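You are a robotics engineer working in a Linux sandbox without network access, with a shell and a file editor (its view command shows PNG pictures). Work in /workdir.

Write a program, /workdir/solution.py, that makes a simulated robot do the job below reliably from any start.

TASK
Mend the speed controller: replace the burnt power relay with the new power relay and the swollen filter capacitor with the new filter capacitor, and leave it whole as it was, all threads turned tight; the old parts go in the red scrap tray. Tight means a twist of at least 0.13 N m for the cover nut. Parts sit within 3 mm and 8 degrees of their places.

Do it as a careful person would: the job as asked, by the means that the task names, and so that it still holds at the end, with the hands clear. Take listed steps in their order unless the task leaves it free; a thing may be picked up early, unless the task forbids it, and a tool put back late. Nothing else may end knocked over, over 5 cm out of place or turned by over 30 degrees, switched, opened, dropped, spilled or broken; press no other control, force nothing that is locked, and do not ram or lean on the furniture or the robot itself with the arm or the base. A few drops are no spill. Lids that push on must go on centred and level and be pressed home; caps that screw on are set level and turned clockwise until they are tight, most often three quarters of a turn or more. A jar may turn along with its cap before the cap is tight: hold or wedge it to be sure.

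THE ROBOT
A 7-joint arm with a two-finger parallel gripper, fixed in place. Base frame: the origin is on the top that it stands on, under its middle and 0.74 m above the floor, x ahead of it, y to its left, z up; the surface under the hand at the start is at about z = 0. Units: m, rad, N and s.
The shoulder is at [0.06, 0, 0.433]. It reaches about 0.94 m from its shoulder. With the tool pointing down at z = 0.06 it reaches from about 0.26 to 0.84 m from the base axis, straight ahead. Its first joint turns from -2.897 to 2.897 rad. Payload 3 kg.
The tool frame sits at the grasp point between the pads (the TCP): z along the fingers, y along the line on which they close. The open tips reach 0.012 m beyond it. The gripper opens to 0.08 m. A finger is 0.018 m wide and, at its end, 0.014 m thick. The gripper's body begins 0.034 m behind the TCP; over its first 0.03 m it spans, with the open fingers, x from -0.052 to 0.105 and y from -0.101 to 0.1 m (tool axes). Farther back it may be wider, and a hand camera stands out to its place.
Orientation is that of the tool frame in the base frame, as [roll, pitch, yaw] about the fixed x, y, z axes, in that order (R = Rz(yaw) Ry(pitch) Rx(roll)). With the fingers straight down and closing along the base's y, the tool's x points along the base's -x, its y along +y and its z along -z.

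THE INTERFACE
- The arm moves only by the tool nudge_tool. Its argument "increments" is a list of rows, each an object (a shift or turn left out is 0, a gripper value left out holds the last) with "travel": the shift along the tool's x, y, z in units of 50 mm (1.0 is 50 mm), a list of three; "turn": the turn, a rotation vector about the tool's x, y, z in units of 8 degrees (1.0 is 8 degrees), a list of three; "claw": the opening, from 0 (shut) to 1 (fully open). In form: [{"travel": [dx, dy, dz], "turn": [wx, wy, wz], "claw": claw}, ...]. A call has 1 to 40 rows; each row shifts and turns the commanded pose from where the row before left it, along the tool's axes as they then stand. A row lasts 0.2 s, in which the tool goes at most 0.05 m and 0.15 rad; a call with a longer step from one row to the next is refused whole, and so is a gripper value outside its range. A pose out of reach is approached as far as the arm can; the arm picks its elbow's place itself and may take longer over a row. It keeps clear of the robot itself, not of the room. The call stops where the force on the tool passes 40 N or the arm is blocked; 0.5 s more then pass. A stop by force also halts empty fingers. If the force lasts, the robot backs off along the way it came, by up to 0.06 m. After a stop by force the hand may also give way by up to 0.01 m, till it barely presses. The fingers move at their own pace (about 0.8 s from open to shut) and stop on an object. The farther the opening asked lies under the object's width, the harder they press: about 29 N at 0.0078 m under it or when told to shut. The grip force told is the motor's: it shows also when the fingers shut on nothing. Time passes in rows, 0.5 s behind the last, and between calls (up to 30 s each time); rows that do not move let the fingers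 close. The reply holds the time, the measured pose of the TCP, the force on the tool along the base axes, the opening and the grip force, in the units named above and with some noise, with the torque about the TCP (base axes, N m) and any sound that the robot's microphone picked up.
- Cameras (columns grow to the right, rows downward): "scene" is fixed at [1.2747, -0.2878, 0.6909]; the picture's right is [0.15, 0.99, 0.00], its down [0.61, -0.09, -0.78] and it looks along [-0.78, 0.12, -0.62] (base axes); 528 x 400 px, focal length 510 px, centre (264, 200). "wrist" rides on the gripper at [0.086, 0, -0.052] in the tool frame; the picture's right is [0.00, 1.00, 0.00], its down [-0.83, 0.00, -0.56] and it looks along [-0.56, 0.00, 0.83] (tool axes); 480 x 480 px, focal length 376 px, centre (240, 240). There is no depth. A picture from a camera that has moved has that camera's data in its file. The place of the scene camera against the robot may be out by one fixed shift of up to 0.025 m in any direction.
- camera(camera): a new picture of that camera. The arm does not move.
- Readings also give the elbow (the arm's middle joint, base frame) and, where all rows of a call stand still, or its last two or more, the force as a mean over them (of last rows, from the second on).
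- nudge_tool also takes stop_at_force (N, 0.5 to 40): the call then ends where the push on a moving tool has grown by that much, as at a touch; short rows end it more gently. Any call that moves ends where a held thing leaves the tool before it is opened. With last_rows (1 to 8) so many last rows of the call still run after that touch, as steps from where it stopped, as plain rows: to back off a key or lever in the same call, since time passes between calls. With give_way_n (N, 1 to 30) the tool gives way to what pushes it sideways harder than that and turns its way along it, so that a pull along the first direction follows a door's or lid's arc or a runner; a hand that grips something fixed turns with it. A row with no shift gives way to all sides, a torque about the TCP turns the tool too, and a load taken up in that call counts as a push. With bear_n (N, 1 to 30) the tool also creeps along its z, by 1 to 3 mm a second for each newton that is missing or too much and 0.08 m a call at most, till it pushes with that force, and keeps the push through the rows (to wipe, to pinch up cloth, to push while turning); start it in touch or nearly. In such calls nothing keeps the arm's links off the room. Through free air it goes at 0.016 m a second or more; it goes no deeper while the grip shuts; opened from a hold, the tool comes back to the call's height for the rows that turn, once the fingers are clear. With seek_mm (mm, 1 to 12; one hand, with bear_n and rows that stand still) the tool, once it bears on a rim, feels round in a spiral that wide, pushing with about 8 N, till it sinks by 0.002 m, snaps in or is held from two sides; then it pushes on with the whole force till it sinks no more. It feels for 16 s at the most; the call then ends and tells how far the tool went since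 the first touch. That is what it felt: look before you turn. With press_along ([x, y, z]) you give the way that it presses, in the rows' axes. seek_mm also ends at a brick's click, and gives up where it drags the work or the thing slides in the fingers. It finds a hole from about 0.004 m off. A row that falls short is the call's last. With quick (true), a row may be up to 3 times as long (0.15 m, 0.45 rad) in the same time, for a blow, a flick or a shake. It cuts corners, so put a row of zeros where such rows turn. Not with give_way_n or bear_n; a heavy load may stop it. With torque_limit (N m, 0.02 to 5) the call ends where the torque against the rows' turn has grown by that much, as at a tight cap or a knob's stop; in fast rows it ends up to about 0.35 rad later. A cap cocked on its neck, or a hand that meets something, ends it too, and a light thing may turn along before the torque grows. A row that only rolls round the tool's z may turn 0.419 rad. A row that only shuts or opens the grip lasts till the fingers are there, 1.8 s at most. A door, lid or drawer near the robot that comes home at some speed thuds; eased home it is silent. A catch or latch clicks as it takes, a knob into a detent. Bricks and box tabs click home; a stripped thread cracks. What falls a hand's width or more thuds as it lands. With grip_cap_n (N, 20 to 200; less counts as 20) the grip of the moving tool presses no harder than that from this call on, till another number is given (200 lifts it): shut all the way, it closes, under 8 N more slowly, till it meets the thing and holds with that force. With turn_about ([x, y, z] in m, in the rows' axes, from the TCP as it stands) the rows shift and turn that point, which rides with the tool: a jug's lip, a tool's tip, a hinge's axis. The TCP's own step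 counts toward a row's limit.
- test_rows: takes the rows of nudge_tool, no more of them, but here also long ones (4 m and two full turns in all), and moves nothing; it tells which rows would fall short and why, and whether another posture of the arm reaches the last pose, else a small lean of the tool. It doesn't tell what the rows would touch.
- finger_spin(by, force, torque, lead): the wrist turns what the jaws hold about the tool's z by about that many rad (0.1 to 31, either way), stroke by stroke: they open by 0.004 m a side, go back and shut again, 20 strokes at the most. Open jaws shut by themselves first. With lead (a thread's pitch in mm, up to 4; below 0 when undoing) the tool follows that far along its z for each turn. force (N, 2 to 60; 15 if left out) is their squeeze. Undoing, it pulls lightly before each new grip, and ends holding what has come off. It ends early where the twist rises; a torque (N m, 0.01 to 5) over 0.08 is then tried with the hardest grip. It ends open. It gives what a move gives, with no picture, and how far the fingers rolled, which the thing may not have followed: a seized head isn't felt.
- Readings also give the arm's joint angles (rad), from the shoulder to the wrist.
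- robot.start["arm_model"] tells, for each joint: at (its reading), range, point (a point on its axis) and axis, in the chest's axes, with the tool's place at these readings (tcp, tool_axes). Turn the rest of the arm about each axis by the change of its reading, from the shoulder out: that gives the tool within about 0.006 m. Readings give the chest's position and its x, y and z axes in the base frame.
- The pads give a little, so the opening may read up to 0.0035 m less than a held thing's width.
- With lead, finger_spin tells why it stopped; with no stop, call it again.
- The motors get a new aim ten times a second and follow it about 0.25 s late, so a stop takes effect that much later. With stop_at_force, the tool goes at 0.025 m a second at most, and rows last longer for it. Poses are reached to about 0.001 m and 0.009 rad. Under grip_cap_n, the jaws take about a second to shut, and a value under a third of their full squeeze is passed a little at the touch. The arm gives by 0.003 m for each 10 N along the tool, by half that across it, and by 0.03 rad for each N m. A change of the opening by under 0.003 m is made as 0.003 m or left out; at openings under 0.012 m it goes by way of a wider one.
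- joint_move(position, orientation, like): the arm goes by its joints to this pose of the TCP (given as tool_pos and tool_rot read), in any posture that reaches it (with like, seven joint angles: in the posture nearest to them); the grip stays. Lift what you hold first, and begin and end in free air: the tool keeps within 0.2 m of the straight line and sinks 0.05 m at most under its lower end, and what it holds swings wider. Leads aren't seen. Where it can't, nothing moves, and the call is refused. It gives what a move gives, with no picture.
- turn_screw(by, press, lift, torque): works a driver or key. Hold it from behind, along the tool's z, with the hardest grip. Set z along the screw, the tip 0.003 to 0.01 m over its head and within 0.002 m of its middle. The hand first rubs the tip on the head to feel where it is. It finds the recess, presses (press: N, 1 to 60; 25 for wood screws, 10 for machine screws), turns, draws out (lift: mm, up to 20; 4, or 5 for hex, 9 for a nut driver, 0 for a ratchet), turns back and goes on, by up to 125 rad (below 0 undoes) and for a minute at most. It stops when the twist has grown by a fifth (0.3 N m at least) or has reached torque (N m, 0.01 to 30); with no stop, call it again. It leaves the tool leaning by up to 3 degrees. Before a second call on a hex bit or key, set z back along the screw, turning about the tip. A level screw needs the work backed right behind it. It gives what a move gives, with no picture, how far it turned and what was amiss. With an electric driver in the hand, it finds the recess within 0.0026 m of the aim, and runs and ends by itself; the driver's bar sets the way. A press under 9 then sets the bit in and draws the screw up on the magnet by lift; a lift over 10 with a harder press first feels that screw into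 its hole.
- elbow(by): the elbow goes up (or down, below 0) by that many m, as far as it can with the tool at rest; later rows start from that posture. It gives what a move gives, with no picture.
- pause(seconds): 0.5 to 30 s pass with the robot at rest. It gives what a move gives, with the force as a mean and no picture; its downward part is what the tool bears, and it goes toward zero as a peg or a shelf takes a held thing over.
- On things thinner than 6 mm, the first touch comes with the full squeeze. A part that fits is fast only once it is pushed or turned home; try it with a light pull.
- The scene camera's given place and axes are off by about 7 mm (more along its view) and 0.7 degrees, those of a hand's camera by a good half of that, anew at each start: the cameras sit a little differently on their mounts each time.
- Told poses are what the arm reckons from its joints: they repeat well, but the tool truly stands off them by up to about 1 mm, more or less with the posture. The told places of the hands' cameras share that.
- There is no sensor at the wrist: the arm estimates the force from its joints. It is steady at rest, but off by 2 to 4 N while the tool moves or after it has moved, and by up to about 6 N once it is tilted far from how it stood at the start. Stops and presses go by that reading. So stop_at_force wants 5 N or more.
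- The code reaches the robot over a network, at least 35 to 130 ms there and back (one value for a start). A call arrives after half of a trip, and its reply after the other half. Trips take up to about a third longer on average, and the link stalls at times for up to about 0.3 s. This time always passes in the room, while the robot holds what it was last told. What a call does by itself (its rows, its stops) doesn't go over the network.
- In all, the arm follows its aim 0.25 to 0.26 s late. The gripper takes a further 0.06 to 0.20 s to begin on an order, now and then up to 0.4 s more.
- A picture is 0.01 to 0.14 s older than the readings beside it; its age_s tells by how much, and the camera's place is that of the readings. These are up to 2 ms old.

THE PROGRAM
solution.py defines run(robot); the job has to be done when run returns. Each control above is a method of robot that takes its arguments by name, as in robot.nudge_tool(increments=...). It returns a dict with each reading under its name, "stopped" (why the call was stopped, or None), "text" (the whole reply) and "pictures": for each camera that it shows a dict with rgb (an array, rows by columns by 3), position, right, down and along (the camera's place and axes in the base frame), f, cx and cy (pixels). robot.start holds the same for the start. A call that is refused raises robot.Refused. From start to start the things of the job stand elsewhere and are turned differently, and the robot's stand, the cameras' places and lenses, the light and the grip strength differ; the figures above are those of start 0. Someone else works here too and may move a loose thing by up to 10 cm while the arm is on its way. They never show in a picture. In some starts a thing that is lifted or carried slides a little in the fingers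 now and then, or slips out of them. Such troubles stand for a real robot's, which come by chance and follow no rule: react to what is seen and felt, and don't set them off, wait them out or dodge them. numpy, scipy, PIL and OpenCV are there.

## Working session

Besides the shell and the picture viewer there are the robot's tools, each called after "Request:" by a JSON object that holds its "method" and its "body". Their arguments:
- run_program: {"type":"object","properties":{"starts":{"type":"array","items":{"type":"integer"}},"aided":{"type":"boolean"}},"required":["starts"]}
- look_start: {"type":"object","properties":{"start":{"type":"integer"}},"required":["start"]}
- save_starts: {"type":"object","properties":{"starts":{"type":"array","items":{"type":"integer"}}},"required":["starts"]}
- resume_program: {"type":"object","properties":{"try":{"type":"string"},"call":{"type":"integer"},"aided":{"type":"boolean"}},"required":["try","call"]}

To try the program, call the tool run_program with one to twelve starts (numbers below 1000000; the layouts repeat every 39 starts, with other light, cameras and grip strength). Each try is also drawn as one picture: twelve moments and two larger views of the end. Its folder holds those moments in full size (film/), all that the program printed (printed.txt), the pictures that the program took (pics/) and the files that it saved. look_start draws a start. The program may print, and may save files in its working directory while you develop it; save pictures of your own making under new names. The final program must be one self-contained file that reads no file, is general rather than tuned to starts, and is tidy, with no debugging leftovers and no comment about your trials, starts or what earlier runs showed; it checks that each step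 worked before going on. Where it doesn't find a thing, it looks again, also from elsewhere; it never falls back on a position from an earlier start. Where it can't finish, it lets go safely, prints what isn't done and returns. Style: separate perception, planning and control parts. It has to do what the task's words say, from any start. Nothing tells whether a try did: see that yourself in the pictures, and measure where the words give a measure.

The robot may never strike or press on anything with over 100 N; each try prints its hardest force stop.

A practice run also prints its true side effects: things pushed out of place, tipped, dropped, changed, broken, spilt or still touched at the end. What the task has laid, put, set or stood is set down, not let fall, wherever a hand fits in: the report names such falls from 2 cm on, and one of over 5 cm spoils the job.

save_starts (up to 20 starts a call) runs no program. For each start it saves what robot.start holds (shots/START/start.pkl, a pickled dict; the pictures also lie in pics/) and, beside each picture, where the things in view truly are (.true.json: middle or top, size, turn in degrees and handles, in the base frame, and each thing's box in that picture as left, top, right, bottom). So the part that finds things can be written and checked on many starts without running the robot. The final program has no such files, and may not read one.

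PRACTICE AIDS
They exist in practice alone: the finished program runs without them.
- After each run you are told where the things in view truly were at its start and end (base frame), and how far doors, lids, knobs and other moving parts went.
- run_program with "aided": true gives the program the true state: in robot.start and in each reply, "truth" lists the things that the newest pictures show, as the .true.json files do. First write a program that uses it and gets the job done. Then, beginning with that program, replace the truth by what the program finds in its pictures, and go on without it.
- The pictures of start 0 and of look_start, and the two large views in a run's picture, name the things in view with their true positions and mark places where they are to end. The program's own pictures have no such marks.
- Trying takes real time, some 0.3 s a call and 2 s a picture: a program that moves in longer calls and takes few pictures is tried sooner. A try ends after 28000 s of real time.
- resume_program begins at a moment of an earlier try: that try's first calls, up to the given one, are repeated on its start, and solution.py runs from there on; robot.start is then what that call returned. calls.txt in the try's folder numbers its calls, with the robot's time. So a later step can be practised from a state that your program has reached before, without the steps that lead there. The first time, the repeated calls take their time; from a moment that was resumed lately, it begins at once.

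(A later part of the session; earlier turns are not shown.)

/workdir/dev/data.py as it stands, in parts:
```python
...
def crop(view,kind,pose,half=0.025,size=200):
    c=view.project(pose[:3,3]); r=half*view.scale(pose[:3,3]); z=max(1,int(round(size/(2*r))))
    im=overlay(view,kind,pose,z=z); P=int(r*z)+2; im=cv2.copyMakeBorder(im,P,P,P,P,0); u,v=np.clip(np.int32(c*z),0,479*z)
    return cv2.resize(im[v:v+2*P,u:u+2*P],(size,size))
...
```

Request:
{"method": "run_program", "body": {"starts": [1048,1049,1050,1051,1052,1053,1054,1055,1056,1057,1058,1059]}}

```text
start 1048: the program ran to its end; ended at 1323 s after 874 calls; force stops 0; side effects: none; picture: runs/061_start1048/film.png
truly, at the start (base frame, m): vented cover middle [0.633, -0.3, 0.055], turned 135.0 degrees; cover nut middle [0.678, -0.346, 0.083], turned 135.0 degrees; cover nut middle [0.588, -0.255, 0.083], turned 135.0 degrees; new power relay middle [0.566, -0.219, 0.018], turned -144.0 degrees; new filter capacitor middle [0.559, -0.107, 0.019], turned -133.0 degrees; red scrap tray top [0.461, -0.182, 0.012], turned -144.0 degrees; speed controller leaflet middle [0.418, -0.499, 0.133], turned 140.0 degrees; yellow bench cloth middle [0.182, -0.235, 0.024], its own corners [[0.156, -0.301, 0.002], [0.09, -0.242, 0.021], [0.171, -0.141, 0.014], [0.214, -0.36, 0.001]], 17% lying open; scrap tray middle [0.461, -0.182, 0.019], turned 36.0 degrees
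truly, at the end (base frame, m): vented cover middle [0.633, -0.301, 0.055], turned 135.0 degrees; cover nut middle [0.678, -0.347, 0.083], turned 134.0 degrees; cover nut middle [0.588, -0.256, 0.083], turned -146.0 degrees; burnt power relay middle [0.487, -0.165, 0.026], turned -150.0 degrees; swollen filter capacitor middle [0.437, -0.2, 0.029], turned 150.0 degrees; red scrap tray top [0.461, -0.183, 0.012], turned -144.0 degrees; scrap tray middle [0.461, -0.183, 0.019], turned 36.0 degrees; speed controller base middle [0.633, -0.301, 0.045], turned 135.0 degrees; repair jig middle [0.64, -0.294, 0.006], turned 135.0 degrees; speed controller leaflet middle [0.418, -0.499, 0.133], turned 140.0 degrees; yellow bench cloth middle [0.182, -0.235, 0.024], its own corners [[0.156, -0.301, 0.002], [0.09, -0.242, 0.021], [0.171, -0.141, 0.014], [0.214, -0.36, 0.001]], 17% lying open
The controller is mended.

start 1049: the program ran to its end; ended at 1325 s after 869 calls; force stops 0; side effects: none; picture: runs/061_start1049/film.png
truly, at the start (base frame, m): vented cover middle [0.407, 0.597, 0.055], turned -135.0 degrees; cover nut middle [0.452, 0.643, 0.083], turned -135.0 degrees; cover nut middle [0.361, 0.552, 0.083], turned -135.0 degrees; new power relay middle [0.487, 0.694, 0.018], turned -33.0 degrees; new filter capacitor middle [0.158, 0.496, 0.019], turned -60.0 degrees; red scrap tray top [0.297, 0.438, 0.012], turned 45.0 degrees; scrap tray middle [0.297, 0.438, 0.019], turned -135.0 degrees; speed controller leaflet middle [0.579, 0.415, 0.133], turned -128.0 degrees; speed controller base middle [0.407, 0.597, 0.045], turned -135.0 degrees; repair jig middle [0.4, 0.604, 0.006], turned -135.0 degrees; yellow bench cloth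 middle [0.341, 0.146, 0.024], its own corners [[0.407, 0.121, 0.002], [0.348, 0.055, 0.021], [0.248, 0.136, 0.014], [0.466, 0.179, 0.001]], 17% lying open
truly, at the end (base frame, m): vented cover middle [0.406, 0.598, 0.055], turned -135.0 degrees; cover nut middle [0.452, 0.642, 0.083], turned 157.0 degrees; cover nut middle [0.36, 0.552, 0.083], turned -91.0 degrees; burnt power relay middle [0.317, 0.459, 0.026], turned -150.0 degrees; swollen filter capacitor middle [0.274, 0.418, 0.029], turned 0.0 degrees; red scrap tray top [0.296, 0.438, 0.012], turned 45.0 degrees; scrap tray middle [0.296, 0.438, 0.019], turned -135.0 degrees; speed controller base middle [0.406, 0.597, 0.045], turned -135.0 degrees; repair jig middle [0.399, 0.605, 0.006], turned -135.0 degrees; speed controller leaflet middle [0.579, 0.415, 0.133], turned -128.0 degrees; yellow bench cloth middle [0.341, 0.146, 0.024], its own corners [[0.407, 0.121, 0.002], [0.348, 0.055, 0.021], [0.248, 0.136, 0.014], [0.466, 0.179, 0.001]], 17% lying open
fit the new capacitor: something is in the way under the new capacitor
tighten the second nut: the jaws missed the second nut
The controller is mended.

start 1050: the program ran to its end; ended at 1592 s after 948 calls; force stops 0; side effects: none; picture: runs/061_start1050/film.png
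truly, at the start (base frame, m): vented cover middle [0.76, 0.235, 0.055], turned 180.0 degrees; cover nut middle [0.824, 0.235, 0.083], turned -180.0 degrees; cover nut middle [0.696, 0.235, 0.083], turned -180.0 degrees; new power relay middle [0.702, 0.343, 0.018], turned 152.0 degrees; new filter capacitor middle [0.56, 0.416, 0.011], turned -134.0 degrees; red scrap tray top [0.57, 0.2, 0.012], turned 0.0 degrees
truly, at the end (base frame, m): vented cover middle [0.76, 0.236, 0.055], turned 180.0 degrees; cover nut middle [0.824, 0.235, 0.083], turned 146.0 degrees; cover nut middle [0.696, 0.236, 0.083], turned 85.0 degrees; burnt power relay middle [0.6, 0.2, 0.026], turned 1.0 degrees; swollen filter capacitor middle [0.538, 0.201, 0.023], turned -91.0 degrees; red scrap tray top [0.57, 0.2, 0.012], turned 0.0 degrees; scrap tray middle [0.57, 0.2, 0.019], turned 180.0 degrees; speed controller base middle [0.76, 0.235, 0.045], turned 180.0 degrees; repair jig middle [0.76, 0.245, 0.006], turned 180.0 degrees; speed controller leaflet middle [0.743, -0.058, 0.133], turned -169.0 degrees; yellow bench cloth middle [0.395, -0.038, 0.024], its own corners [[0.423, -0.102, 0.002], [0.335, -0.107, 0.021], [0.321, 0.021, 0.014], [0.506, -0.103, 0.001]], 17% lying open
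scrap the swollen capacitor: the swollen capacitor slipped out of the fingers
The controller is mended.

start 1051: the program ran to its end; ended at 1405 s after 896 calls; force stops 0; side effects: none; picture: runs/061_start1051/film.png
truly, at the start (base frame, m): vented cover middle [0.336, 0.527, 0.055], turned -135.0 degrees; cover nut middle [0.381, 0.572, 0.083], turned -135.0 degrees; cover nut middle [0.291, 0.481, 0.083], turned -135.0 degrees; new power relay middle [0.157, 0.473, 0.018], turned -69.0 degrees; new filter capacitor middle [0.15, 0.402, 0.019], turned -46.0 degrees; red scrap tray top [0.226, 0.368, 0.012], turned 45.0 degrees; scrap tray middle [0.226, 0.368, 0.019], turned -135.0 degrees; speed controller base middle [0.336, 0.527, 0.045], turned -135.0 degrees; repair jig middle [0.329, 0.534, 0.006], turned -135.0 degrees; speed controller leaflet middle [0.497, 0.36, 0.133], turned -133.0 degrees
truly, at the end (base frame, m): vented cover middle [0.338, 0.528, 0.055], turned -135.0 degrees; cover nut middle [0.382, 0.573, 0.083], turned -73.0 degrees; cover nut middle [0.292, 0.482, 0.083], turned -129.0 degrees; burnt power relay middle [0.207, 0.349, 0.026], turned -149.0 degrees; swollen filter capacitor middle [0.248, 0.389, 0.029], turned -180.0 degrees; red scrap tray top [0.227, 0.368, 0.012], turned 45.0 degrees; scrap tray middle [0.227, 0.368, 0.019], turned -135.0 degrees; speed controller base middle [0.337, 0.527, 0.045], turned -135.0 degrees; repair jig middle [0.33, 0.534, 0.006], turned -135.0 degrees; speed controller leaflet middle [0.497, 0.36, 0.133], turned -133.0 degrees; yellow bench cloth middle [0.27, 0.075, 0.024], its own corners [[0.336, 0.05, 0.002], [0.277, -0.016, 0.021], [0.177, 0.065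, 0.014], [0.395, 0.108, 0.001]], 17% lying open
fit the new relay: the new relay is not where it was
The controller is mended.

start 1052: the program ran to its end; ended at 1247 s after 805 calls; force stops 0; side effects: none; picture: runs/061_start1052/film.png
truly, at the start (base frame, m): vented cover middle [0.66, 0.135, 0.055], turned 180.0 degrees; cover nut middle [0.724, 0.135, 0.083], turned -180.0 degrees; cover nut middle [0.596, 0.135, 0.083], turned -180.0 degrees; new power relay middle [0.485, 0.178, 0.018], turned 152.0 degrees; new filter capacitor middle [0.429, 0.253, 0.019], turned -102.0 degrees; red scrap tray top [0.47, 0.1, 0.012], turned 0.0 degrees; scrap tray middle [0.47, 0.1, 0.019], turned 180.0 degrees
truly, at the end (base frame, m): vented cover middle [0.662, 0.135, 0.055], turned 180.0 degrees; cover nut middle [0.725, 0.135, 0.083], turned -143.0 degrees; cover nut middle [0.597, 0.135, 0.083], turned -62.0 degrees; burnt power relay middle [0.443, 0.099, 0.026], turned -180.0 degrees; swollen filter capacitor middle [0.503, 0.099, 0.029], turned -60.0 degrees; red scrap tray top [0.471, 0.1, 0.012], turned 0.0 degrees; scrap tray middle [0.471, 0.1, 0.019], turned 180.0 degrees; speed controller base middle [0.661, 0.135, 0.045], turned 180.0 degrees; repair jig middle [0.661, 0.145, 0.006], turned 180.0 degrees; speed controller leaflet middle [0.636, -0.161, 0.133], turned -168.0 degrees; yellow bench cloth middle [0.295, -0.138, 0.024], its own corners [[0.323, -0.202, 0.002], [0.235, -0.207, 0.021], [0.221, -0.079, 0.014], [0.406, -0.203, 0.001]], 17% lying open
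The controller is mended.

start 1053: the program ran to its end; ended at 1288 s after 836 calls; force stops 0; side effects: none; picture: runs/061_start1053/film.png
truly, at the start (base frame, m): vented cover middle [0.633, -0.3, 0.055], turned 135.0 degrees; cover nut middle [0.678, -0.346, 0.083], turned 135.0 degrees; cover nut middle [0.588, -0.255, 0.083], turned 135.0 degrees; new power relay middle [0.704, -0.383, 0.018], turned -162.0 degrees; new filter capacitor middle [0.562, -0.064, 0.019], turned -150.0 degrees; red scrap tray top [0.474, -0.191, 0.012], turned -45.0 degrees; scrap tray middle [0.474, -0.191, 0.019], turned 135.0 degrees; speed controller base middle [0.633, -0.3, 0.045], turned 135.0 degrees; repair jig middle [0.64, -0.293, 0.006], turned 135.0 degrees; yellow bench cloth middle [0.182, -0.235, 0.024], its own corners [[0.156, -0.301, 0.002], [0.09, -0.242, 0.021], [0.171, -0.141, 0.014], [0.214, -0.36, 0.001]], 17% lying open; speed controller leaflet middle [0.486, -0.487, 0.133], turned 135.0 degrees
truly, at the end (base frame, m): vented cover middle [0.633, -0.299, 0.055], turned 135.0 degrees; cover nut middle [0.678, -0.345, 0.083], turned -79.0 degrees; cover nut middle [0.588, -0.254, 0.083], turned 82.0 degrees; burnt power relay middle [0.495, -0.211, 0.026], turned -29.0 degrees; swollen filter capacitor middle [0.452, -0.169, 0.029], turned 90.0 degrees; red scrap tray top [0.474, -0.19, 0.012], turned -45.0 degrees; scrap tray middle [0.474, -0.19, 0.019], turned 135.0 degrees; speed controller base middle [0.633, -0.3, 0.045], turned 135.0 degrees; repair jig middle [0.64, -0.293, 0.006], turned 135.0 degrees; speed controller leaflet middle [0.486, -0.487, 0.133], turned 135.0 degrees; yellow bench cloth middle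 [0.182, -0.235, 0.024], its own corners [[0.156, -0.301, 0.002], [0.09, -0.242, 0.021], [0.171, -0.141, 0.014], [0.214, -0.36, 0.001]], 17% lying open
The controller is mended.

start 1054: the program ran to its end; ended at 1693 s after 979 calls; force stops 0; side effects: none; picture: runs/061_start1054/film.png
truly, at the start (base frame, m): vented cover middle [0.704, -0.371, 0.055], turned 135.0 degrees; cover nut middle [0.749, -0.416, 0.083], turned 135.0 degrees; cover nut middle [0.658, -0.326, 0.083], turned 135.0 degrees; new power relay middle [0.781, -0.248, 0.015], turned 121.0 degrees; new filter capacitor middle [0.612, -0.11, 0.019], turned -129.0 degrees; red scrap tray top [0.566, -0.219, 0.012], turned 136.0 degrees; scrap tray middle [0.566, -0.219, 0.019], turned -44.0 degrees; yellow bench cloth middle [0.252, -0.306, 0.024], its own corners [[0.227, -0.371, 0.002], [0.161, -0.313, 0.021], [0.242, -0.212, 0.014], [0.285, -0.43, 0.001]], 17% lying open; speed controller leaflet middle [0.517, -0.544, 0.133], turned 140.0 degrees; speed controller base middle [0.704, -0.371, 0.045], turned 135.0 degrees; repair jig middle [0.711, -0.364, 0.006], turned 135.0 degrees
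truly, at the end (base frame, m): vented cover middle [0.702, -0.371, 0.055], turned 135.0 degrees; cover nut middle [0.747, -0.416, 0.083], turned 174.0 degrees; cover nut middle [0.657, -0.325, 0.083], turned -153.0 degrees; burnt power relay middle [0.587, -0.24, 0.026], turned 150.0 degrees; swollen filter capacitor middle [0.543, -0.198, 0.029], turned -60.0 degrees; red scrap tray top [0.565, -0.219, 0.012], turned 136.0 degrees; scrap tray middle [0.565, -0.219, 0.019], turned -44.0 degrees; speed controller base middle [0.702, -0.371, 0.045], turned 135.0 degrees; repair jig middle [0.71, -0.364, 0.006], turned 135.0 degrees; speed controller leaflet middle [0.517, -0.544, 0.133], turned 140.0 degrees; yellow bench cloth middle [0.252, -0.306, 0.024], its own corners [[0.227, -0.371, 0.002], [0.161, -0.313, 0.021], [0.242, -0.212, 0.014], [0.285, -0.43, 0.001]], 17% lying open
fit the new capacitor: the new capacitor slipped out of the fingers
tighten the second nut: the second nut slipped out of the fingers
The controller is mended.

start 1055: the program ran to its end; ended at 1320 s after 846 calls; force stops 0; side effects: none; picture: runs/061_start1055/film.png
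truly, at the start (base frame, m): vented cover middle [0.71, 0.235, 0.055], turned 180.0 degrees; cover nut middle [0.774, 0.235, 0.083], turned -180.0 degrees; cover nut middle [0.646, 0.235, 0.083], turned -180.0 degrees; new power relay middle [0.65, 0.145, 0.018], turned -125.0 degrees; new filter capacitor middle [0.47, 0.351, 0.019], turned -113.0 degrees; red scrap tray top [0.526, 0.189, 0.012], turned 45.0 degrees; scrap tray middle [0.526, 0.189, 0.019], turned -135.0 degrees; speed controller base middle [0.71, 0.235, 0.045], turned 180.0 degrees; repair jig middle [0.71, 0.245, 0.006], turned 180.0 degrees
truly, at the end (base frame, m): vented cover middle [0.711, 0.236, 0.055], turned 180.0 degrees; cover nut middle [0.775, 0.235, 0.083], turned -130.0 degrees; cover nut middle [0.647, 0.236, 0.083], turned 22.0 degrees; burnt power relay middle [0.548, 0.211, 0.026], turned -120.0 degrees; swollen filter capacitor middle [0.506, 0.17, 0.029], turned -30.0 degrees; red scrap tray top [0.526, 0.19, 0.012], turned 45.0 degrees; scrap tray middle [0.526, 0.19, 0.019], turned -135.0 degrees; speed controller base middle [0.711, 0.236, 0.045], turned 180.0 degrees; repair jig middle [0.71, 0.245, 0.006], turned 180.0 degrees; speed controller leaflet middle [0.697, -0.022, 0.133], turned 179.0 degrees; yellow bench cloth middle [0.345, -0.038, 0.024], its own corners [[0.373, -0.102, 0.002], [0.285, -0.107, 0.021], [0.271, 0.021, 0.014], [0.456, -0.103, 0.001]], 17% lying open
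The controller is mended.

start 1056: the program ran to its end; ended at 1330 s after 861 calls; force stops 1, the hardest at 40 N; side effects: none; picture: runs/061_start1056/film.png
truly, at the start (base frame, m): vented cover middle [0.371, 0.562, 0.055], turned -135.0 degrees; cover nut middle [0.417, 0.607, 0.083], turned -135.0 degrees; cover nut middle [0.326, 0.517, 0.083], turned -135.0 degrees; new power relay middle [0.291, 0.605, 0.018], turned 40.0 degrees; new filter capacitor middle [0.153, 0.494, 0.019], turned -54.0 degrees; red scrap tray top [0.262, 0.403, 0.012], turned 45.0 degrees; speed controller leaflet middle [0.566, 0.367, 0.133], turned -124.0 degrees; scrap tray middle [0.262, 0.403, 0.019], turned -135.0 degrees; speed controller base middle [0.371, 0.562, 0.045], turned -135.0 degrees; yellow bench cloth middle [0.306, 0.111, 0.024], its own corners [[0.372, 0.085, 0.002], [0.313, 0.02, 0.021], [0.212, 0.101, 0.014], [0.431, 0.143, 0.001]], 17% lying open; repair jig middle [0.364, 0.569, 0.006], turned -135.0 degrees
truly, at the end (base frame, m): vented cover middle [0.372, 0.562, 0.055], turned -135.0 degrees; cover nut middle [0.418, 0.607, 0.083], turned -36.0 degrees; cover nut middle [0.326, 0.517, 0.083], turned 17.0 degrees; burnt power relay middle [0.284, 0.424, 0.026], turned -120.0 degrees; swollen filter capacitor middle [0.241, 0.382, 0.029], turned 180.0 degrees; red scrap tray top [0.262, 0.403, 0.012], turned 45.0 degrees; scrap tray middle [0.262, 0.403, 0.019], turned -135.0 degrees; speed controller base middle [0.372, 0.562, 0.045], turned -135.0 degrees; repair jig middle [0.365, 0.569, 0.006], turned -135.0 degrees; speed controller leaflet middle [0.566, 0.367, 0.133], turned -124.0 degrees; yellow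 bench cloth middle [0.306, 0.111, 0.024], its own corners [[0.372, 0.085, 0.002], [0.313, 0.02, 0.021], [0.212, 0.101, 0.014], [0.431, 0.143, 0.001]], 17% lying open
The controller is mended.

start 1057: the program ran to its end; ended at 1256 s after 827 calls; force stops 0; side effects: none; picture: runs/061_start1057/film.png
truly, at the start (base frame, m): vented cover middle [0.583, 0.35, 0.055], turned -135.0 degrees; cover nut middle [0.629, 0.395, 0.083], turned -135.0 degrees; cover nut middle [0.538, 0.305, 0.083], turned -135.0 degrees; new power relay middle [0.575, 0.466, 0.018], turned 8.0 degrees; new filter capacitor middle [0.373, 0.293, 0.019], turned -51.0 degrees; red scrap tray top [0.474, 0.191, 0.012], turned 45.0 degrees; scrap tray middle [0.474, 0.191, 0.019], turned -135.0 degrees; speed controller base middle [0.583, 0.35, 0.045], turned -135.0 degrees; repair jig middle [0.576, 0.357, 0.006], turned -135.0 degrees; speed controller leaflet middle [0.759, 0.184, 0.133], turned -135.0 degrees
truly, at the end (base frame, m): vented cover middle [0.583, 0.348, 0.055], turned -135.0 degrees; cover nut middle [0.628, 0.394, 0.083], turned -65.0 degrees; cover nut middle [0.537, 0.304, 0.083], turned 119.0 degrees; burnt power relay middle [0.496, 0.213, 0.026], turned -150.0 degrees; swollen filter capacitor middle [0.452, 0.17, 0.029], turned 180.0 degrees; red scrap tray top [0.473, 0.19, 0.012], turned 45.0 degrees; scrap tray middle [0.473, 0.19, 0.019], turned -135.0 degrees; speed controller base middle [0.583, 0.349, 0.045], turned -135.0 degrees; repair jig middle [0.576, 0.356, 0.006], turned -135.0 degrees; speed controller leaflet middle [0.759, 0.184, 0.133], turned -135.0 degrees; yellow bench cloth middle [0.518, -0.101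, 0.024], its own corners [[0.584, -0.127, 0.002], [0.525, -0.193, 0.021], [0.424, -0.112, 0.014], [0.643, -0.069, 0.001]], 17% lying open
The controller is mended.

start 1058: the program ran to its end; ended at 1462 s after 958 calls; force stops 0; side effects: none; picture: runs/061_start1058/film.png
truly, at the start (base frame, m): vented cover middle [0.71, 0.085, 0.055], turned 180.0 degrees; cover nut middle [0.774, 0.085, 0.083], turned -180.0 degrees; cover nut middle [0.646, 0.085, 0.083], turned -180.0 degrees; new power relay middle [0.778, 0.184, 0.018], turned 75.0 degrees; new filter capacitor middle [0.48, 0.178, 0.019], turned -96.0 degrees; red scrap tray top [0.475, 0.082, 0.012], turned -100.0 degrees; scrap tray middle [0.475, 0.082, 0.019], turned 80.0 degrees
truly, at the end (base frame, m): vented cover middle [0.711, 0.085, 0.055], turned 180.0 degrees; cover nut middle [0.775, 0.085, 0.083], turned -98.0 degrees; cover nut middle [0.647, 0.085, 0.083], turned 83.0 degrees; burnt power relay middle [0.481, 0.111, 0.026], turned 90.0 degrees; swollen filter capacitor middle [0.469, 0.052, 0.029], turned -150.0 degrees; red scrap tray top [0.475, 0.082, 0.012], turned -100.0 degrees; scrap tray middle [0.475, 0.082, 0.019], turned 80.0 degrees; speed controller base middle [0.711, 0.085, 0.045], turned 180.0 degrees; repair jig middle [0.71, 0.095, 0.006], turned 180.0 degrees; yellow bench cloth middle [0.345, -0.188, 0.024], its own corners [[0.373, -0.252, 0.002], [0.285, -0.257, 0.021], [0.271, -0.129, 0.014], [0.456, -0.253, 0.001]], 17% lying open; speed controller leaflet middle [0.686, -0.2, 0.133], turned 173.0 degrees
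fit the new capacitor: the new capacitor is not where it was
put the cover back: there is no free way for the arm
put the cover back: there is no free way for the arm
The controller is mended.

start 1059: the program ran to its end; ended at 1362 s after 915 calls; force stops 0; side effects: none; picture: runs/061_start1059/film.png
truly, at the start (base frame, m): vented cover middle [0.668, -0.336, 0.055], turned 135.0 degrees; cover nut middle [0.713, -0.381, 0.083], turned 135.0 degrees; cover nut middle [0.623, -0.291, 0.083], turned 135.0 degrees; new power relay middle [0.636, -0.213, 0.018], turned 17.0 degrees; new filter capacitor middle [0.556, -0.151, 0.019], turned -150.0 degrees; red scrap tray top [0.509, -0.226, 0.012], turned -45.0 degrees; yellow bench cloth middle [0.217, -0.27, 0.024], its own corners [[0.191, -0.336, 0.002], [0.126, -0.277, 0.021], [0.207, -0.177, 0.014], [0.25, -0.395, 0.001]], 17% lying open; speed controller leaflet middle [0.473, -0.49, 0.133], turned 131.0 degrees; scrap tray middle [0.509, -0.226, 0.019], turned 135.0 degrees
truly, at the end (base frame, m): vented cover middle [0.666, -0.336, 0.055], turned 135.0 degrees; cover nut middle [0.712, -0.381, 0.083], turned -166.0 degrees; cover nut middle [0.621, -0.29, 0.083], turned 84.0 degrees; burnt power relay middle [0.529, -0.248, 0.026], turned -30.0 degrees; swollen filter capacitor middle [0.486, -0.206, 0.029], turned -60.0 degrees; red scrap tray top [0.508, -0.226, 0.012], turned -45.0 degrees; scrap tray middle [0.508, -0.226, 0.019], turned 135.0 degrees; speed controller base middle [0.667, -0.336, 0.045], turned 135.0 degrees; repair jig middle [0.674, -0.329, 0.006], turned 135.0 degrees; speed controller leaflet middle [0.473, -0.49, 0.133], turned 131.0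 degrees; yellow bench cloth middle [0.217, -0.27, 0.024], its own corners [[0.191, -0.336, 0.002], [0.126, -0.277, 0.021], [0.207, -0.177, 0.014], [0.25, -0.395, 0.001]], 17% lying open
fit the new relay: the new relay is not where it was
fit the new relay: the new relay did not click home
The controller is mended.
```

```bash
cd /workdir && cat dev/boardsheet.py && python3 dev/boardsheet.py 061 1048 1049 1050 1051 1052 1053 1054 1055 1056 1057 1058 1059 && python3 - <<'E'
from PIL import Image, ImageDraw
ims=[]
for s in range(1048,1060):
    im=Image.open(f'runs/061_start{s}/film.png').convert('RGB').crop((56,600,584,1000)).resize((440,333))
    ImageDraw.Draw(im).text((5,5),str(s),fill='yellow')
    ims.append(im)
W=Image.new('RGB',(440*4,333*3))
for i,im in enumerate(ims): W.paste(im,(440*(i%4),333*(i//4)))
W.save('tmp/ends_061.png')
E
cp solution.py tmp/final_candidate_4.py; rm -rf tmp/src_candidate_4; cp -r src tmp/src_candidate_4
```

```text
import sys, glob, os, json
import numpy as np
from PIL import Image, ImageDraw
prefix = sys.argv[1]; starts = [int(s) for s in sys.argv[2:]]
sheet = Image.new('RGB', (4*400, ((len(starts)+3)//4)*400))
for k, s in enumerate(starts):
    base = None
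    for f in glob.glob(f'shots/{s%39}/pics/*.true.json'):
        for t in json.load(open(f))['things']:
            if t['name'] in ('speed controller base', 'vented cover'): base = t
    c = np.array(base['centre'][:2]); a = np.radians(base['yaw'])
    R = np.array([[np.cos(a), -np.sin(a)], [np.sin(a), np.cos(a)]])
    files = sorted(glob.glob(f'runs/{prefix}_start{s}/pics/*_wrist.png'), key=lambda p: int(os.path.basename(p).split('_')[0]))
    good = []
    for f in files:
        cam = json.load(open(f[:-4]+'.json')); im = np.asarray(Image.open(f).convert('RGB')).astype(float)
        def proj(p):
            d = np.array(p) - cam['position']; z = d @ cam['along']
            return np.array([cam['cx'] + cam['f']*(d @ cam['right'])/z, cam['cy'] + cam['f']*(d @ cam['down'])/z]), z
        for sign in (1, -1):
            rp, z = proj([*(c + sign*R @ [-0.024, -0.02]), 0.060]); cp, _ = proj([*(c + sign*R @ [0.026, -0.02]), 0.062])
            if z < 0.05 or z > 0.3 or min(*rp, *cp) < 30 or max(*rp, *cp) > 450: continue
            r = np.median(im[int(rp[1])-8:int(rp[1])+9, int(rp[0])-8:int(rp[0])+9].reshape(-1, 3), 0)
            q = np.median(im[int(cp[1])-5:int(cp[1])+6, int(cp[0])-5:int(cp[0])+6].reshape(-1, 3), 0)
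            if r[0] > 1.25*r[1] and r[1] > 1.3*r[2] and r[0] > 90 and q[2] > 0.75*q[0] and q.mean() > 60:
                good.append((f, (rp+cp)/2, z))
    if not good:
        print(s, 'none'); continue
    f, mid, z = good[-1]
    half = 376*0.075/z
    im = Image.open(f).convert('RGB').crop((mid[0]-half, mid[1]-half, mid[0]+half, mid[1]+half)).resize((400, 400), Image.LANCZOS)
    ImageDraw.Draw(im).text((4, 4), f'{s} {os.path.basename(f)}', fill=(255, 255, 0))
    sheet.paste(im, (k % 4*400, k//4*400)); print(s, [os.path.basename(g[0])[:-10] for g in good])
sheet.save(f'tmp/board_{prefix}.png')
1048 ['549', '579', '582', '595']
1049 ['369', '510', '513', '515', '542', '545']
1050 ['625', '628']
1051 ['581', '584']
1052 ['507', '510']
1053 ['507', '510', '512', '540', '543']
1054 ['579', '582', '584', '615', '618']
1055 ['522', '524', '552', '555']
1056 ['566', '569']
1057 ['527', '530']
1058 ['557', '557', '591', '594', '628', '631', '665', '668']
1059 ['588', '624', '627']
```

```bash
cd /workdir && sed -n 1757,2130p solution.py
```

```text
    FULL_OPENING = 0.08
    GIVE = 0.03  # rad for each N m

    def __init__(self, robot):
        self.robot = robot
        self.sounds = ""
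        self.note(robot.start)
        self.aim = self.pose

    def note(self, reply):
        self.pose = frame(reply["tool_pos"], Rotation.from_euler("xyz", reply["tool_rot"]).as_matrix())
        self.posture = np.array(reply["joint angles"])
        self.opening = reply["opening"]
        self.sounds += str(reply.get("heard", ""))
        self.stopped = reply["stopped"]

    def call(self, control, **arguments):
        try:
            self.note(getattr(self.robot, control)(**arguments))
        except self.robot.Refused as refusal:
            raise Setback(f"a move was refused ({refusal})")

    def follow(self, path, claw=None, rest=0, **options):
        """Set the jaws, run through the poses and rest for some rows; tell whether nothing stopped the hand."""
        poses = [self.aim, *path]
        steps = [inverse(start) @ end for start, end in zip(poses, poses[1:])]
        rows = [{"travel": (step[:3, 3] / 0.05).round(7).tolist(),
                 "turn": (turn_vector(step[:3, :3]) / (8 * DEG)).round(7).tolist()} for step in steps] + [{}] * rest
        if claw is not None:
            rows.insert(0, {"claw": min(1.0, claw / self.FULL_OPENING)})
        for first in range(0, len(rows), 40):
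            self.call("nudge_tool", increments=rows[first:first + 40], **options)
            if self.stopped:
                way = unit(poses[-1][:3, 3] - poses[0][:3, 3] + 1e-12)
                on_line = shifted(poses[-1], way * (way @ (self.pose[:3, 3] - poses[-1][:3, 3])))
                self.aim = on_line if "line" in self.stopped else self.pose
                return False
        self.aim = poses[-1]
        return True

    @staticmethod
    def line(start, goal, speed):
        """The poses, one for each row, on the straight way to a goal."""
        distance, angle = gap(start, goal)
        count = 1 + int(max(distance / (0.2 * speed), angle / 0.12))
        whole = np.r_[goal[:3, 3] - start[:3, 3], turn_vector(goal[:3, :3] @ start[:3, :3].T)]
        return [nudged(start, share * whole) for share in np.linspace(0, 1, count + 1)[1:]]

    def glide(self, goal, speed=0.1, **options):
        return self.follow(self.line(self.aim, goal, speed), **options)

    def trust_readings(self, share):
        """In free air, put part of what the hand is off its aim down to the reckoning of the aim."""
        off = np.r_[self.pose[:3, 3] - self.aim[:3, 3], turn_vector(self.pose[:3, :3] @ self.aim[:3, :3].T)]
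        self.aim = nudged(self.aim, share * off)

    def swing(self, path, posture):
        """Go to the path's end by the joints, or along it by rows if that is refused; tell whether it got there."""
        goal = path[-1]
        try:
            self.call("joint_move", position=goal[:3, 3].tolist(), like=posture.tolist(),
                      orientation=Rotation.from_matrix(goal[:3, :3]).as_euler("xyz").tolist())
            self.aim = goal
        except Setback:
            self.follow([pose for start, end in zip([self.aim] + path, path) for pose in self.line(start, end, 0.15)])
        distance, angle = gap(self.pose, goal)
        if self.stopped or distance > 0.01 or angle > 0.1:
            self.aim = self.pose
            return False
        return True

    def claw(self, opening, **options):
        self.follow([], claw=opening, **options)

    def rest(self, rows=1):
        self.follow([], rest=rows)

    def picture(self, camera):
        return self.robot.camera(camera=camera)["pictures"][camera]


class Hand:
    """Moves the hand among the things, and knows whether it still holds its load."""

    def __init__(self, arm, planner, world):
        self.arm, self.planner, self.world = arm, planner, world
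        self.grasp = None

    def check_load(self):
        load = self.world.held()
        if load and self.arm.opening < self.grasp.width - 0.007:
            load.pose, load.has_fallen = self.arm.pose @ load.in_hand, True
            load.lose()
            raise Setback(f"the {load.name} slipped out of the fingers")

    def check_move(self, arrived):
        if not arrived and self.world.held():
            self.arm.rest(2)
        self.check_load()
        if not arrived:
            raise Setback("the hand did not get through")

    def travel(self, goal):
        """Go round or over all that is in the way."""
        stations = self.planner.route(self.arm.posture, goal, self.arm.opening)
        if stations is None:
            raise Setback("there is no free way for the arm")
        for pose, posture in stations:
            path = self.planner.kinematics.forward(self.planner.sweep(self.arm.posture, posture))[0]
            self.check_move(self.arm.swing([*path[2:-2:2], pose], posture))

    def move(self, goal, speed=0.1, **options):
        """Go straight through free air."""
        self.check_move(self.arm.glide(goal, speed, **options))

    def rise(self, height=HOVER, speed=0.06):
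        self.move(shifted(self.arm.aim, height * Z), speed)

    def steady(self, goal):
        """Come to rest in free air, as exactly at the goal as the joints' friction allows."""
        self.move(goal, 0.05, rest=2)
        for _ in range(3):
            if np.linalg.norm((self.arm.pose - goal)[:2, 3]) < 0.0004:
                break
            self.arm.trust_readings(0.5)
            self.move(goal, rest=2)

    def lower(self, goal, beyond=0.0, force=6):
        """Feel the way down to the goal, and up to so far beyond it; give the height that is left."""
        for target, speed in ((shifted(goal, 0.006 * Z), 0.025), (shifted(goal, -beyond * Z), 0.008)):
            stops = []
            while self.arm.aim[2, 3] > target[2, 3] and not self.arm.glide(target, speed, stop_at_force=force):
                self.check_load()
                stops.append(self.arm.pose[2, 3] - goal[2, 3])
                if stops[-1] < 0.0015 or (len(stops) > 1 and stops[-2] - stops[-1] < 0.001):
                    return stops[-1]
        self.check_load()
        return self.arm.pose[2, 3] - goal[2, 3]

    def grip(self, thing, grasp):
        """Shut the jaws on a thing; standing askew, they may turn it straight or hold it by its edges."""
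        self.arm.claw(0.0, rest=1)
        held = self.arm.opening + 0.001
        if not grasp.width - 0.003 < held < grasp.span + 0.006:
            raise Setback(f"the jaws missed the {thing.name}")
        turned = grasp.askew * (held < (grasp.width + grasp.span) / 2)
        self.hold(thing, grasp, inverse(self.arm.pose) @ nudged(thing.pose, np.r_[0, 0, 0, turned * Z]))

    def hold(self, thing, grasp, in_hand):
        self.grasp, thing.fitted = grasp, False
        thing.in_hand = grasp.in_hand = in_hand

    def release(self):
        load = self.world.held()
        load.pose, load.in_hand, load.has_fallen = self.arm.pose @ load.in_hand, None, False
        self.arm.claw(self.arm.opening + 0.001 + RELEASE_PLAY, rest=1)


class Scout:
    """Takes the cameras to where they see what is needed, and keeps the world up to date."""

    SWEEP = (0.28, 0.04, -0.15)

    def __init__(self, hand, start):
        self.hand, self.arm, self.planner, self.world = hand, hand.arm, hand.planner, hand.world
        self.cast, self.correction = colour_cast([start["pictures"]["wrist"]]), np.eye(4)
        self.told_mount = inverse(self.arm.pose) @ View(start["pictures"]["wrist"], self.cast).told

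    @property
    def mount(self):
        return self.told_mount @ self.correction

    def snap(self):
        """A picture of the hand camera, blind where the fingers and their load show."""
        self.arm.rest()
        self.hand.check_load()
        view = View(self.arm.picture("wrist"), self.cast, self.correction)
        for finger in np.split(finger_points(self.arm.opening), 2):
            view.shade(view.blind, carry(self.arm.pose, finger))
        load, cover, tray = self.world.held(), self.world.cover, self.world.tray
        if load:
            view.shade(view.blind, Block(self.arm.pose @ load.in_hand, -load.kind.half, load.kind.half).edge_points())
        if cover.pose is not None:
            view.shade(view.on_cover, Block(cover.pose, -COVER.half - 0.004, COVER.half + 0.004).edge_points())
        if tray.pose is not None:
            view.mark_tray(tray.pose)
        return view

    def look_from(self, poses):
        views = []
        for pose in poses:
            self.hand.travel(pose)
            views.append(self.snap())
        return views

    def look_at(self, target, distance, tilts, **wishes):
        """A list with a view of the target, or an empty one if the camera gets to no place for it."""
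        pose = self.planner.viewpoint(target, distance, self.arm.posture, self.mount, tilts, **wishes)
        if pose is not None and self.arm.opening < 0.07 and not self.world.held():
            self.arm.claw(self.arm.FULL_OPENING)
        return self.look_from([] if pose is None else [pose])

    def overview(self, y=-0.03, distance=0.4, tilts=(17, 26, 34), **wishes):
        sweep = sorted(self.SWEEP, reverse=carry(inverse(self.world.bench), self.arm.pose[:3, 3])[0] > 0.06)
        return [view for x in sweep
                for view in self.look_at(carry(self.world.bench, (x, y, 0.01)), distance, tilts, **wishes)]

    def balance(self, views, cast):
        """Take a further tint out of these views and all later ones."""
        self.cast = self.cast * cast
        for view in views:
            view.balance(cast)

    def sight_controller(self):
        """The bench frame, roughly: from the scene camera, or else from the hand camera's look round."""
        picture = self.arm.picture("scene")
        yield from find_controller([View(picture, colour_cast([picture]))])
        for bearing in (0, -0.6, 0.6, -1.1, 1.1):
            self.world.bench = None
            target = carry(level((0, 0, 0), bearing), (0.66, 0, 0.05))
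            yield from find_controller(self.look_at(target, 0.5, (0, 17, 34)))

    def find_bench(self):
        """Find the closed controller, calibrate the hand camera on it and map the bench."""
        world = self.world
        self.correction = np.eye(4)
        self.hand.rise(max(0.0, 0.36 - self.arm.pose[2, 3]), 0.15)
        for rough in self.sight_controller():
            world.assume_closed(rough)
            overview = self.overview()
            self.balance(overview, colour_cast([{"rgb": view.rgb * self.cast} for view in overview]) / self.cast)
            benches = [bench for view in overview[1::-1] for bench in find_controller([view])]
            if benches:
                break
        else:
            raise Setback("the controller is nowhere to be seen")
        world.assume_closed(benches[0])
        self.balance(overview, jig_cast(overview, world.bench))
        world.leaflet = map_table(overview, world.bench)[2]
        views = self.look_from(self.planner.views_from_above(0.17) + self.planner.views_from_above(0.21, 0.06)[-1:])
        correction, bench, matched = calibrate(views, world.bench)
        if matched < 0.7:
            raise Setback("the controller does not look as it should")
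        self.correction = correction
        for view in overview:
            view.pose = view.told @ correction
        world.assume_closed(bench)
        world.chart, world.bare_table, world.leaflet = map_table(overview, bench)
        self.take_stock(overview)

    def follow_tray(self, views):
        """If the tray has been moved, look for it and take along what lay in it."""
        world, tray = self.world, self.world.tray
        if tray.pose is None or world.may_be_covered(tray) or not has_gone(tray, views, world):
            return
        moved = look_for(tray, views, world)
        for thing in world.loose():
            if moved is not None and thing is not tray and world.in_tray(thing.pose):
                ways = [moved @ level((0, 0, 0), yaw) @ inverse(tray.pose) for yaw in (0, np.pi)]
                thing.pose = max(ways, key=np.trace) @ thing.pose
        tray.pose = moved

    def update(self, things, views):
        """Strike off those of the things that have left their places, and search for all that are lost."""
        for thing in things:
            if thing.pose is not None and not self.world.may_be_covered(thing) and has_gone(thing, views, self.world):
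                thing.lose()
        for thing in things:
            if thing.pose is None:
                thing.find(look_for(thing, views, self.world))

    def take_stock(self, views):
        """Bring the loose things up to date, first those that may hide or hold others."""
        loose, tray = self.world.loose(), self.world.tray
        self.update([thing for thing in loose if thing.kind is COVER], views)
        self.follow_tray(views)
        self.update([tray], views)
        for view in views if tray.pose is not None else ():
            view.mark_tray(tray.pose)
        self.update([thing for thing in loose if thing.kind not in (COVER, TRAY)], views)

    def survey(self):
        """Look over the bench, and again from other sides as long as something is missing."""
        self.world.felt = []
        ahead, left = self.world.bench[:3, 0], self.world.bench[:3, 1]
        sides = [dict(), dict(y=0.03, distance=0.3, tilts=(0, 17), along=left),
                 dict(y=-0.12, distance=0.3, tilts=(0, 17), along=-ahead), dict(tilts=(-10, 0), along=ahead)]
        for side in sides:
            self.take_stock(self.overview(**side))
            if all(thing.pose is not None for thing in self.world.loose()):
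                return

    def require(self, thing):
        if thing.pose is None:
            self.survey()
        if thing.pose is None:
            raise Setback(f"the {thing.name} is nowhere to be seen")

    def inspect(self, thing):
        """Measure a loose thing from close by, from above and from both ends; give the views."""
        self.require(thing)
        distance = 0.3 if thing.kind in (COVER, TRAY) else 0.19
        views = self.look_at(thing.place, distance, (17, 34))
        for sign in (1, -1):
            thing.find(look_for(thing, views, self.world, thing.place))
            axis = thing.pose[:3, 2] if abs(thing.pose[2, 2]) < 0.7 else self.world.bench[:3, 0]
            ways = [unit(thing.place - view.eye) for view in views]
            axis = axis * np.sign(axis @ thing.place if sign > 0 or not ways else -axis @ ways[-1])
            views += self.look_at(thing.place, distance, (-15, 0), unlike=ways, along=axis)
        seen = look_for(thing, views, self.world, thing.place)
        thing.find(seen)
        if seen is None or has_gone(thing, views[-1:], self.world):
            thing.lose()
            raise Setback(f"the {thing.name} is not where it was")
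        if thing.kind is NUT and self.world.on_stud(thing):
            thing.fitted = True
            raise Setback(f"the {thing.name} sits on a stud and may have caught on its thread")
        return views

    def recheck(self, thing):
        """From where the hand hovers, make sure of a thing's place and correct it, if its colour can show."""
        study = Study([self.snap()], thing.kind, thing.place, self.world.obstacles(but=[thing]))
        if not study.likeness(thing.pose)[1]:
            return
        pose = study.fit(thing.pose, ON_THE_LEVEL)
        distance, angle = gap(pose, thing.pose)
        alike = study.matched(pose) > 0.45 or (thing.kind is not COVER and study.likeness(pose)[0] > 0.7)
        if not alike or distance > 0.008 or angle > 0.25:
            if not thing.fitted:
                thing.lose()
            raise Setback(f"the {thing.name} is not where it was")
        thing.pose = pose

    def measure_load(self):
        """Measure how the held thing lies in the fingers; tell how well the picture matches."""
        load = self.world.held()
        view = self.snap()
        view.pose, view.blind = self.mount, 0 * view.blind
        if load.kind is COVER:
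            for finger in np.split(finger_points(self.arm.opening), 2):
                view.shade(view.blind, finger)
        in_hand, matched = measure_in_jaws(view, load.kind, load.in_hand, -self.arm.pose[2, :3])
        self.hand.hold(load, self.hand.grasp, in_hand)
        return matched

    def measure_fixture(self, kind, pose, hovers, but=()):
        """The pose of something upright on the controller, as seen from poses close to those of the work."""
        blocks = [block for block in self.world.obstacles(but) if block.top > pose[2, 3] + 0.001]
        study = Study(self.look_from(hovers), kind, pose[:3, 3], blocks)
        found = study.fit(pose, UPRIGHT, (0.005, 0.003, 0.0015, 0.0008))
        return found if study.matched(found) > 0.45 else None


class Mechanic:
    """The skills of the repair. Each checks its own outcome and raises a Setback if it has failed."""

    MOST_TURNING, THREAD_TURNING = 60.0, 39.0
    NUT_OPENING = 0.033
    TIGHT_TWIST = 0.16

    def __init__(self, hand, scout):
        self.hand, self.scout = hand, scout
        self.arm, self.planner, self.world = hand.arm, hand.planner, hand.world

    # Taking and putting down

    def pick(self, thing, grasp):
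        """Take a thing from above, square to its top, and lift it clear."""
        self.planner.failed_grips.append(grasp.tool(thing.pose))
        above = HOVER * thing.pose[:3, :3] @ thing.kind.up(thing.pose)
        self.hand.travel(shifted(grasp.tool(thing.pose), above))
        self.arm.claw(grasp.opening)
        self.scout.recheck(thing)
        self.hand.move(shifted(grasp.tool(thing.pose), above))
```

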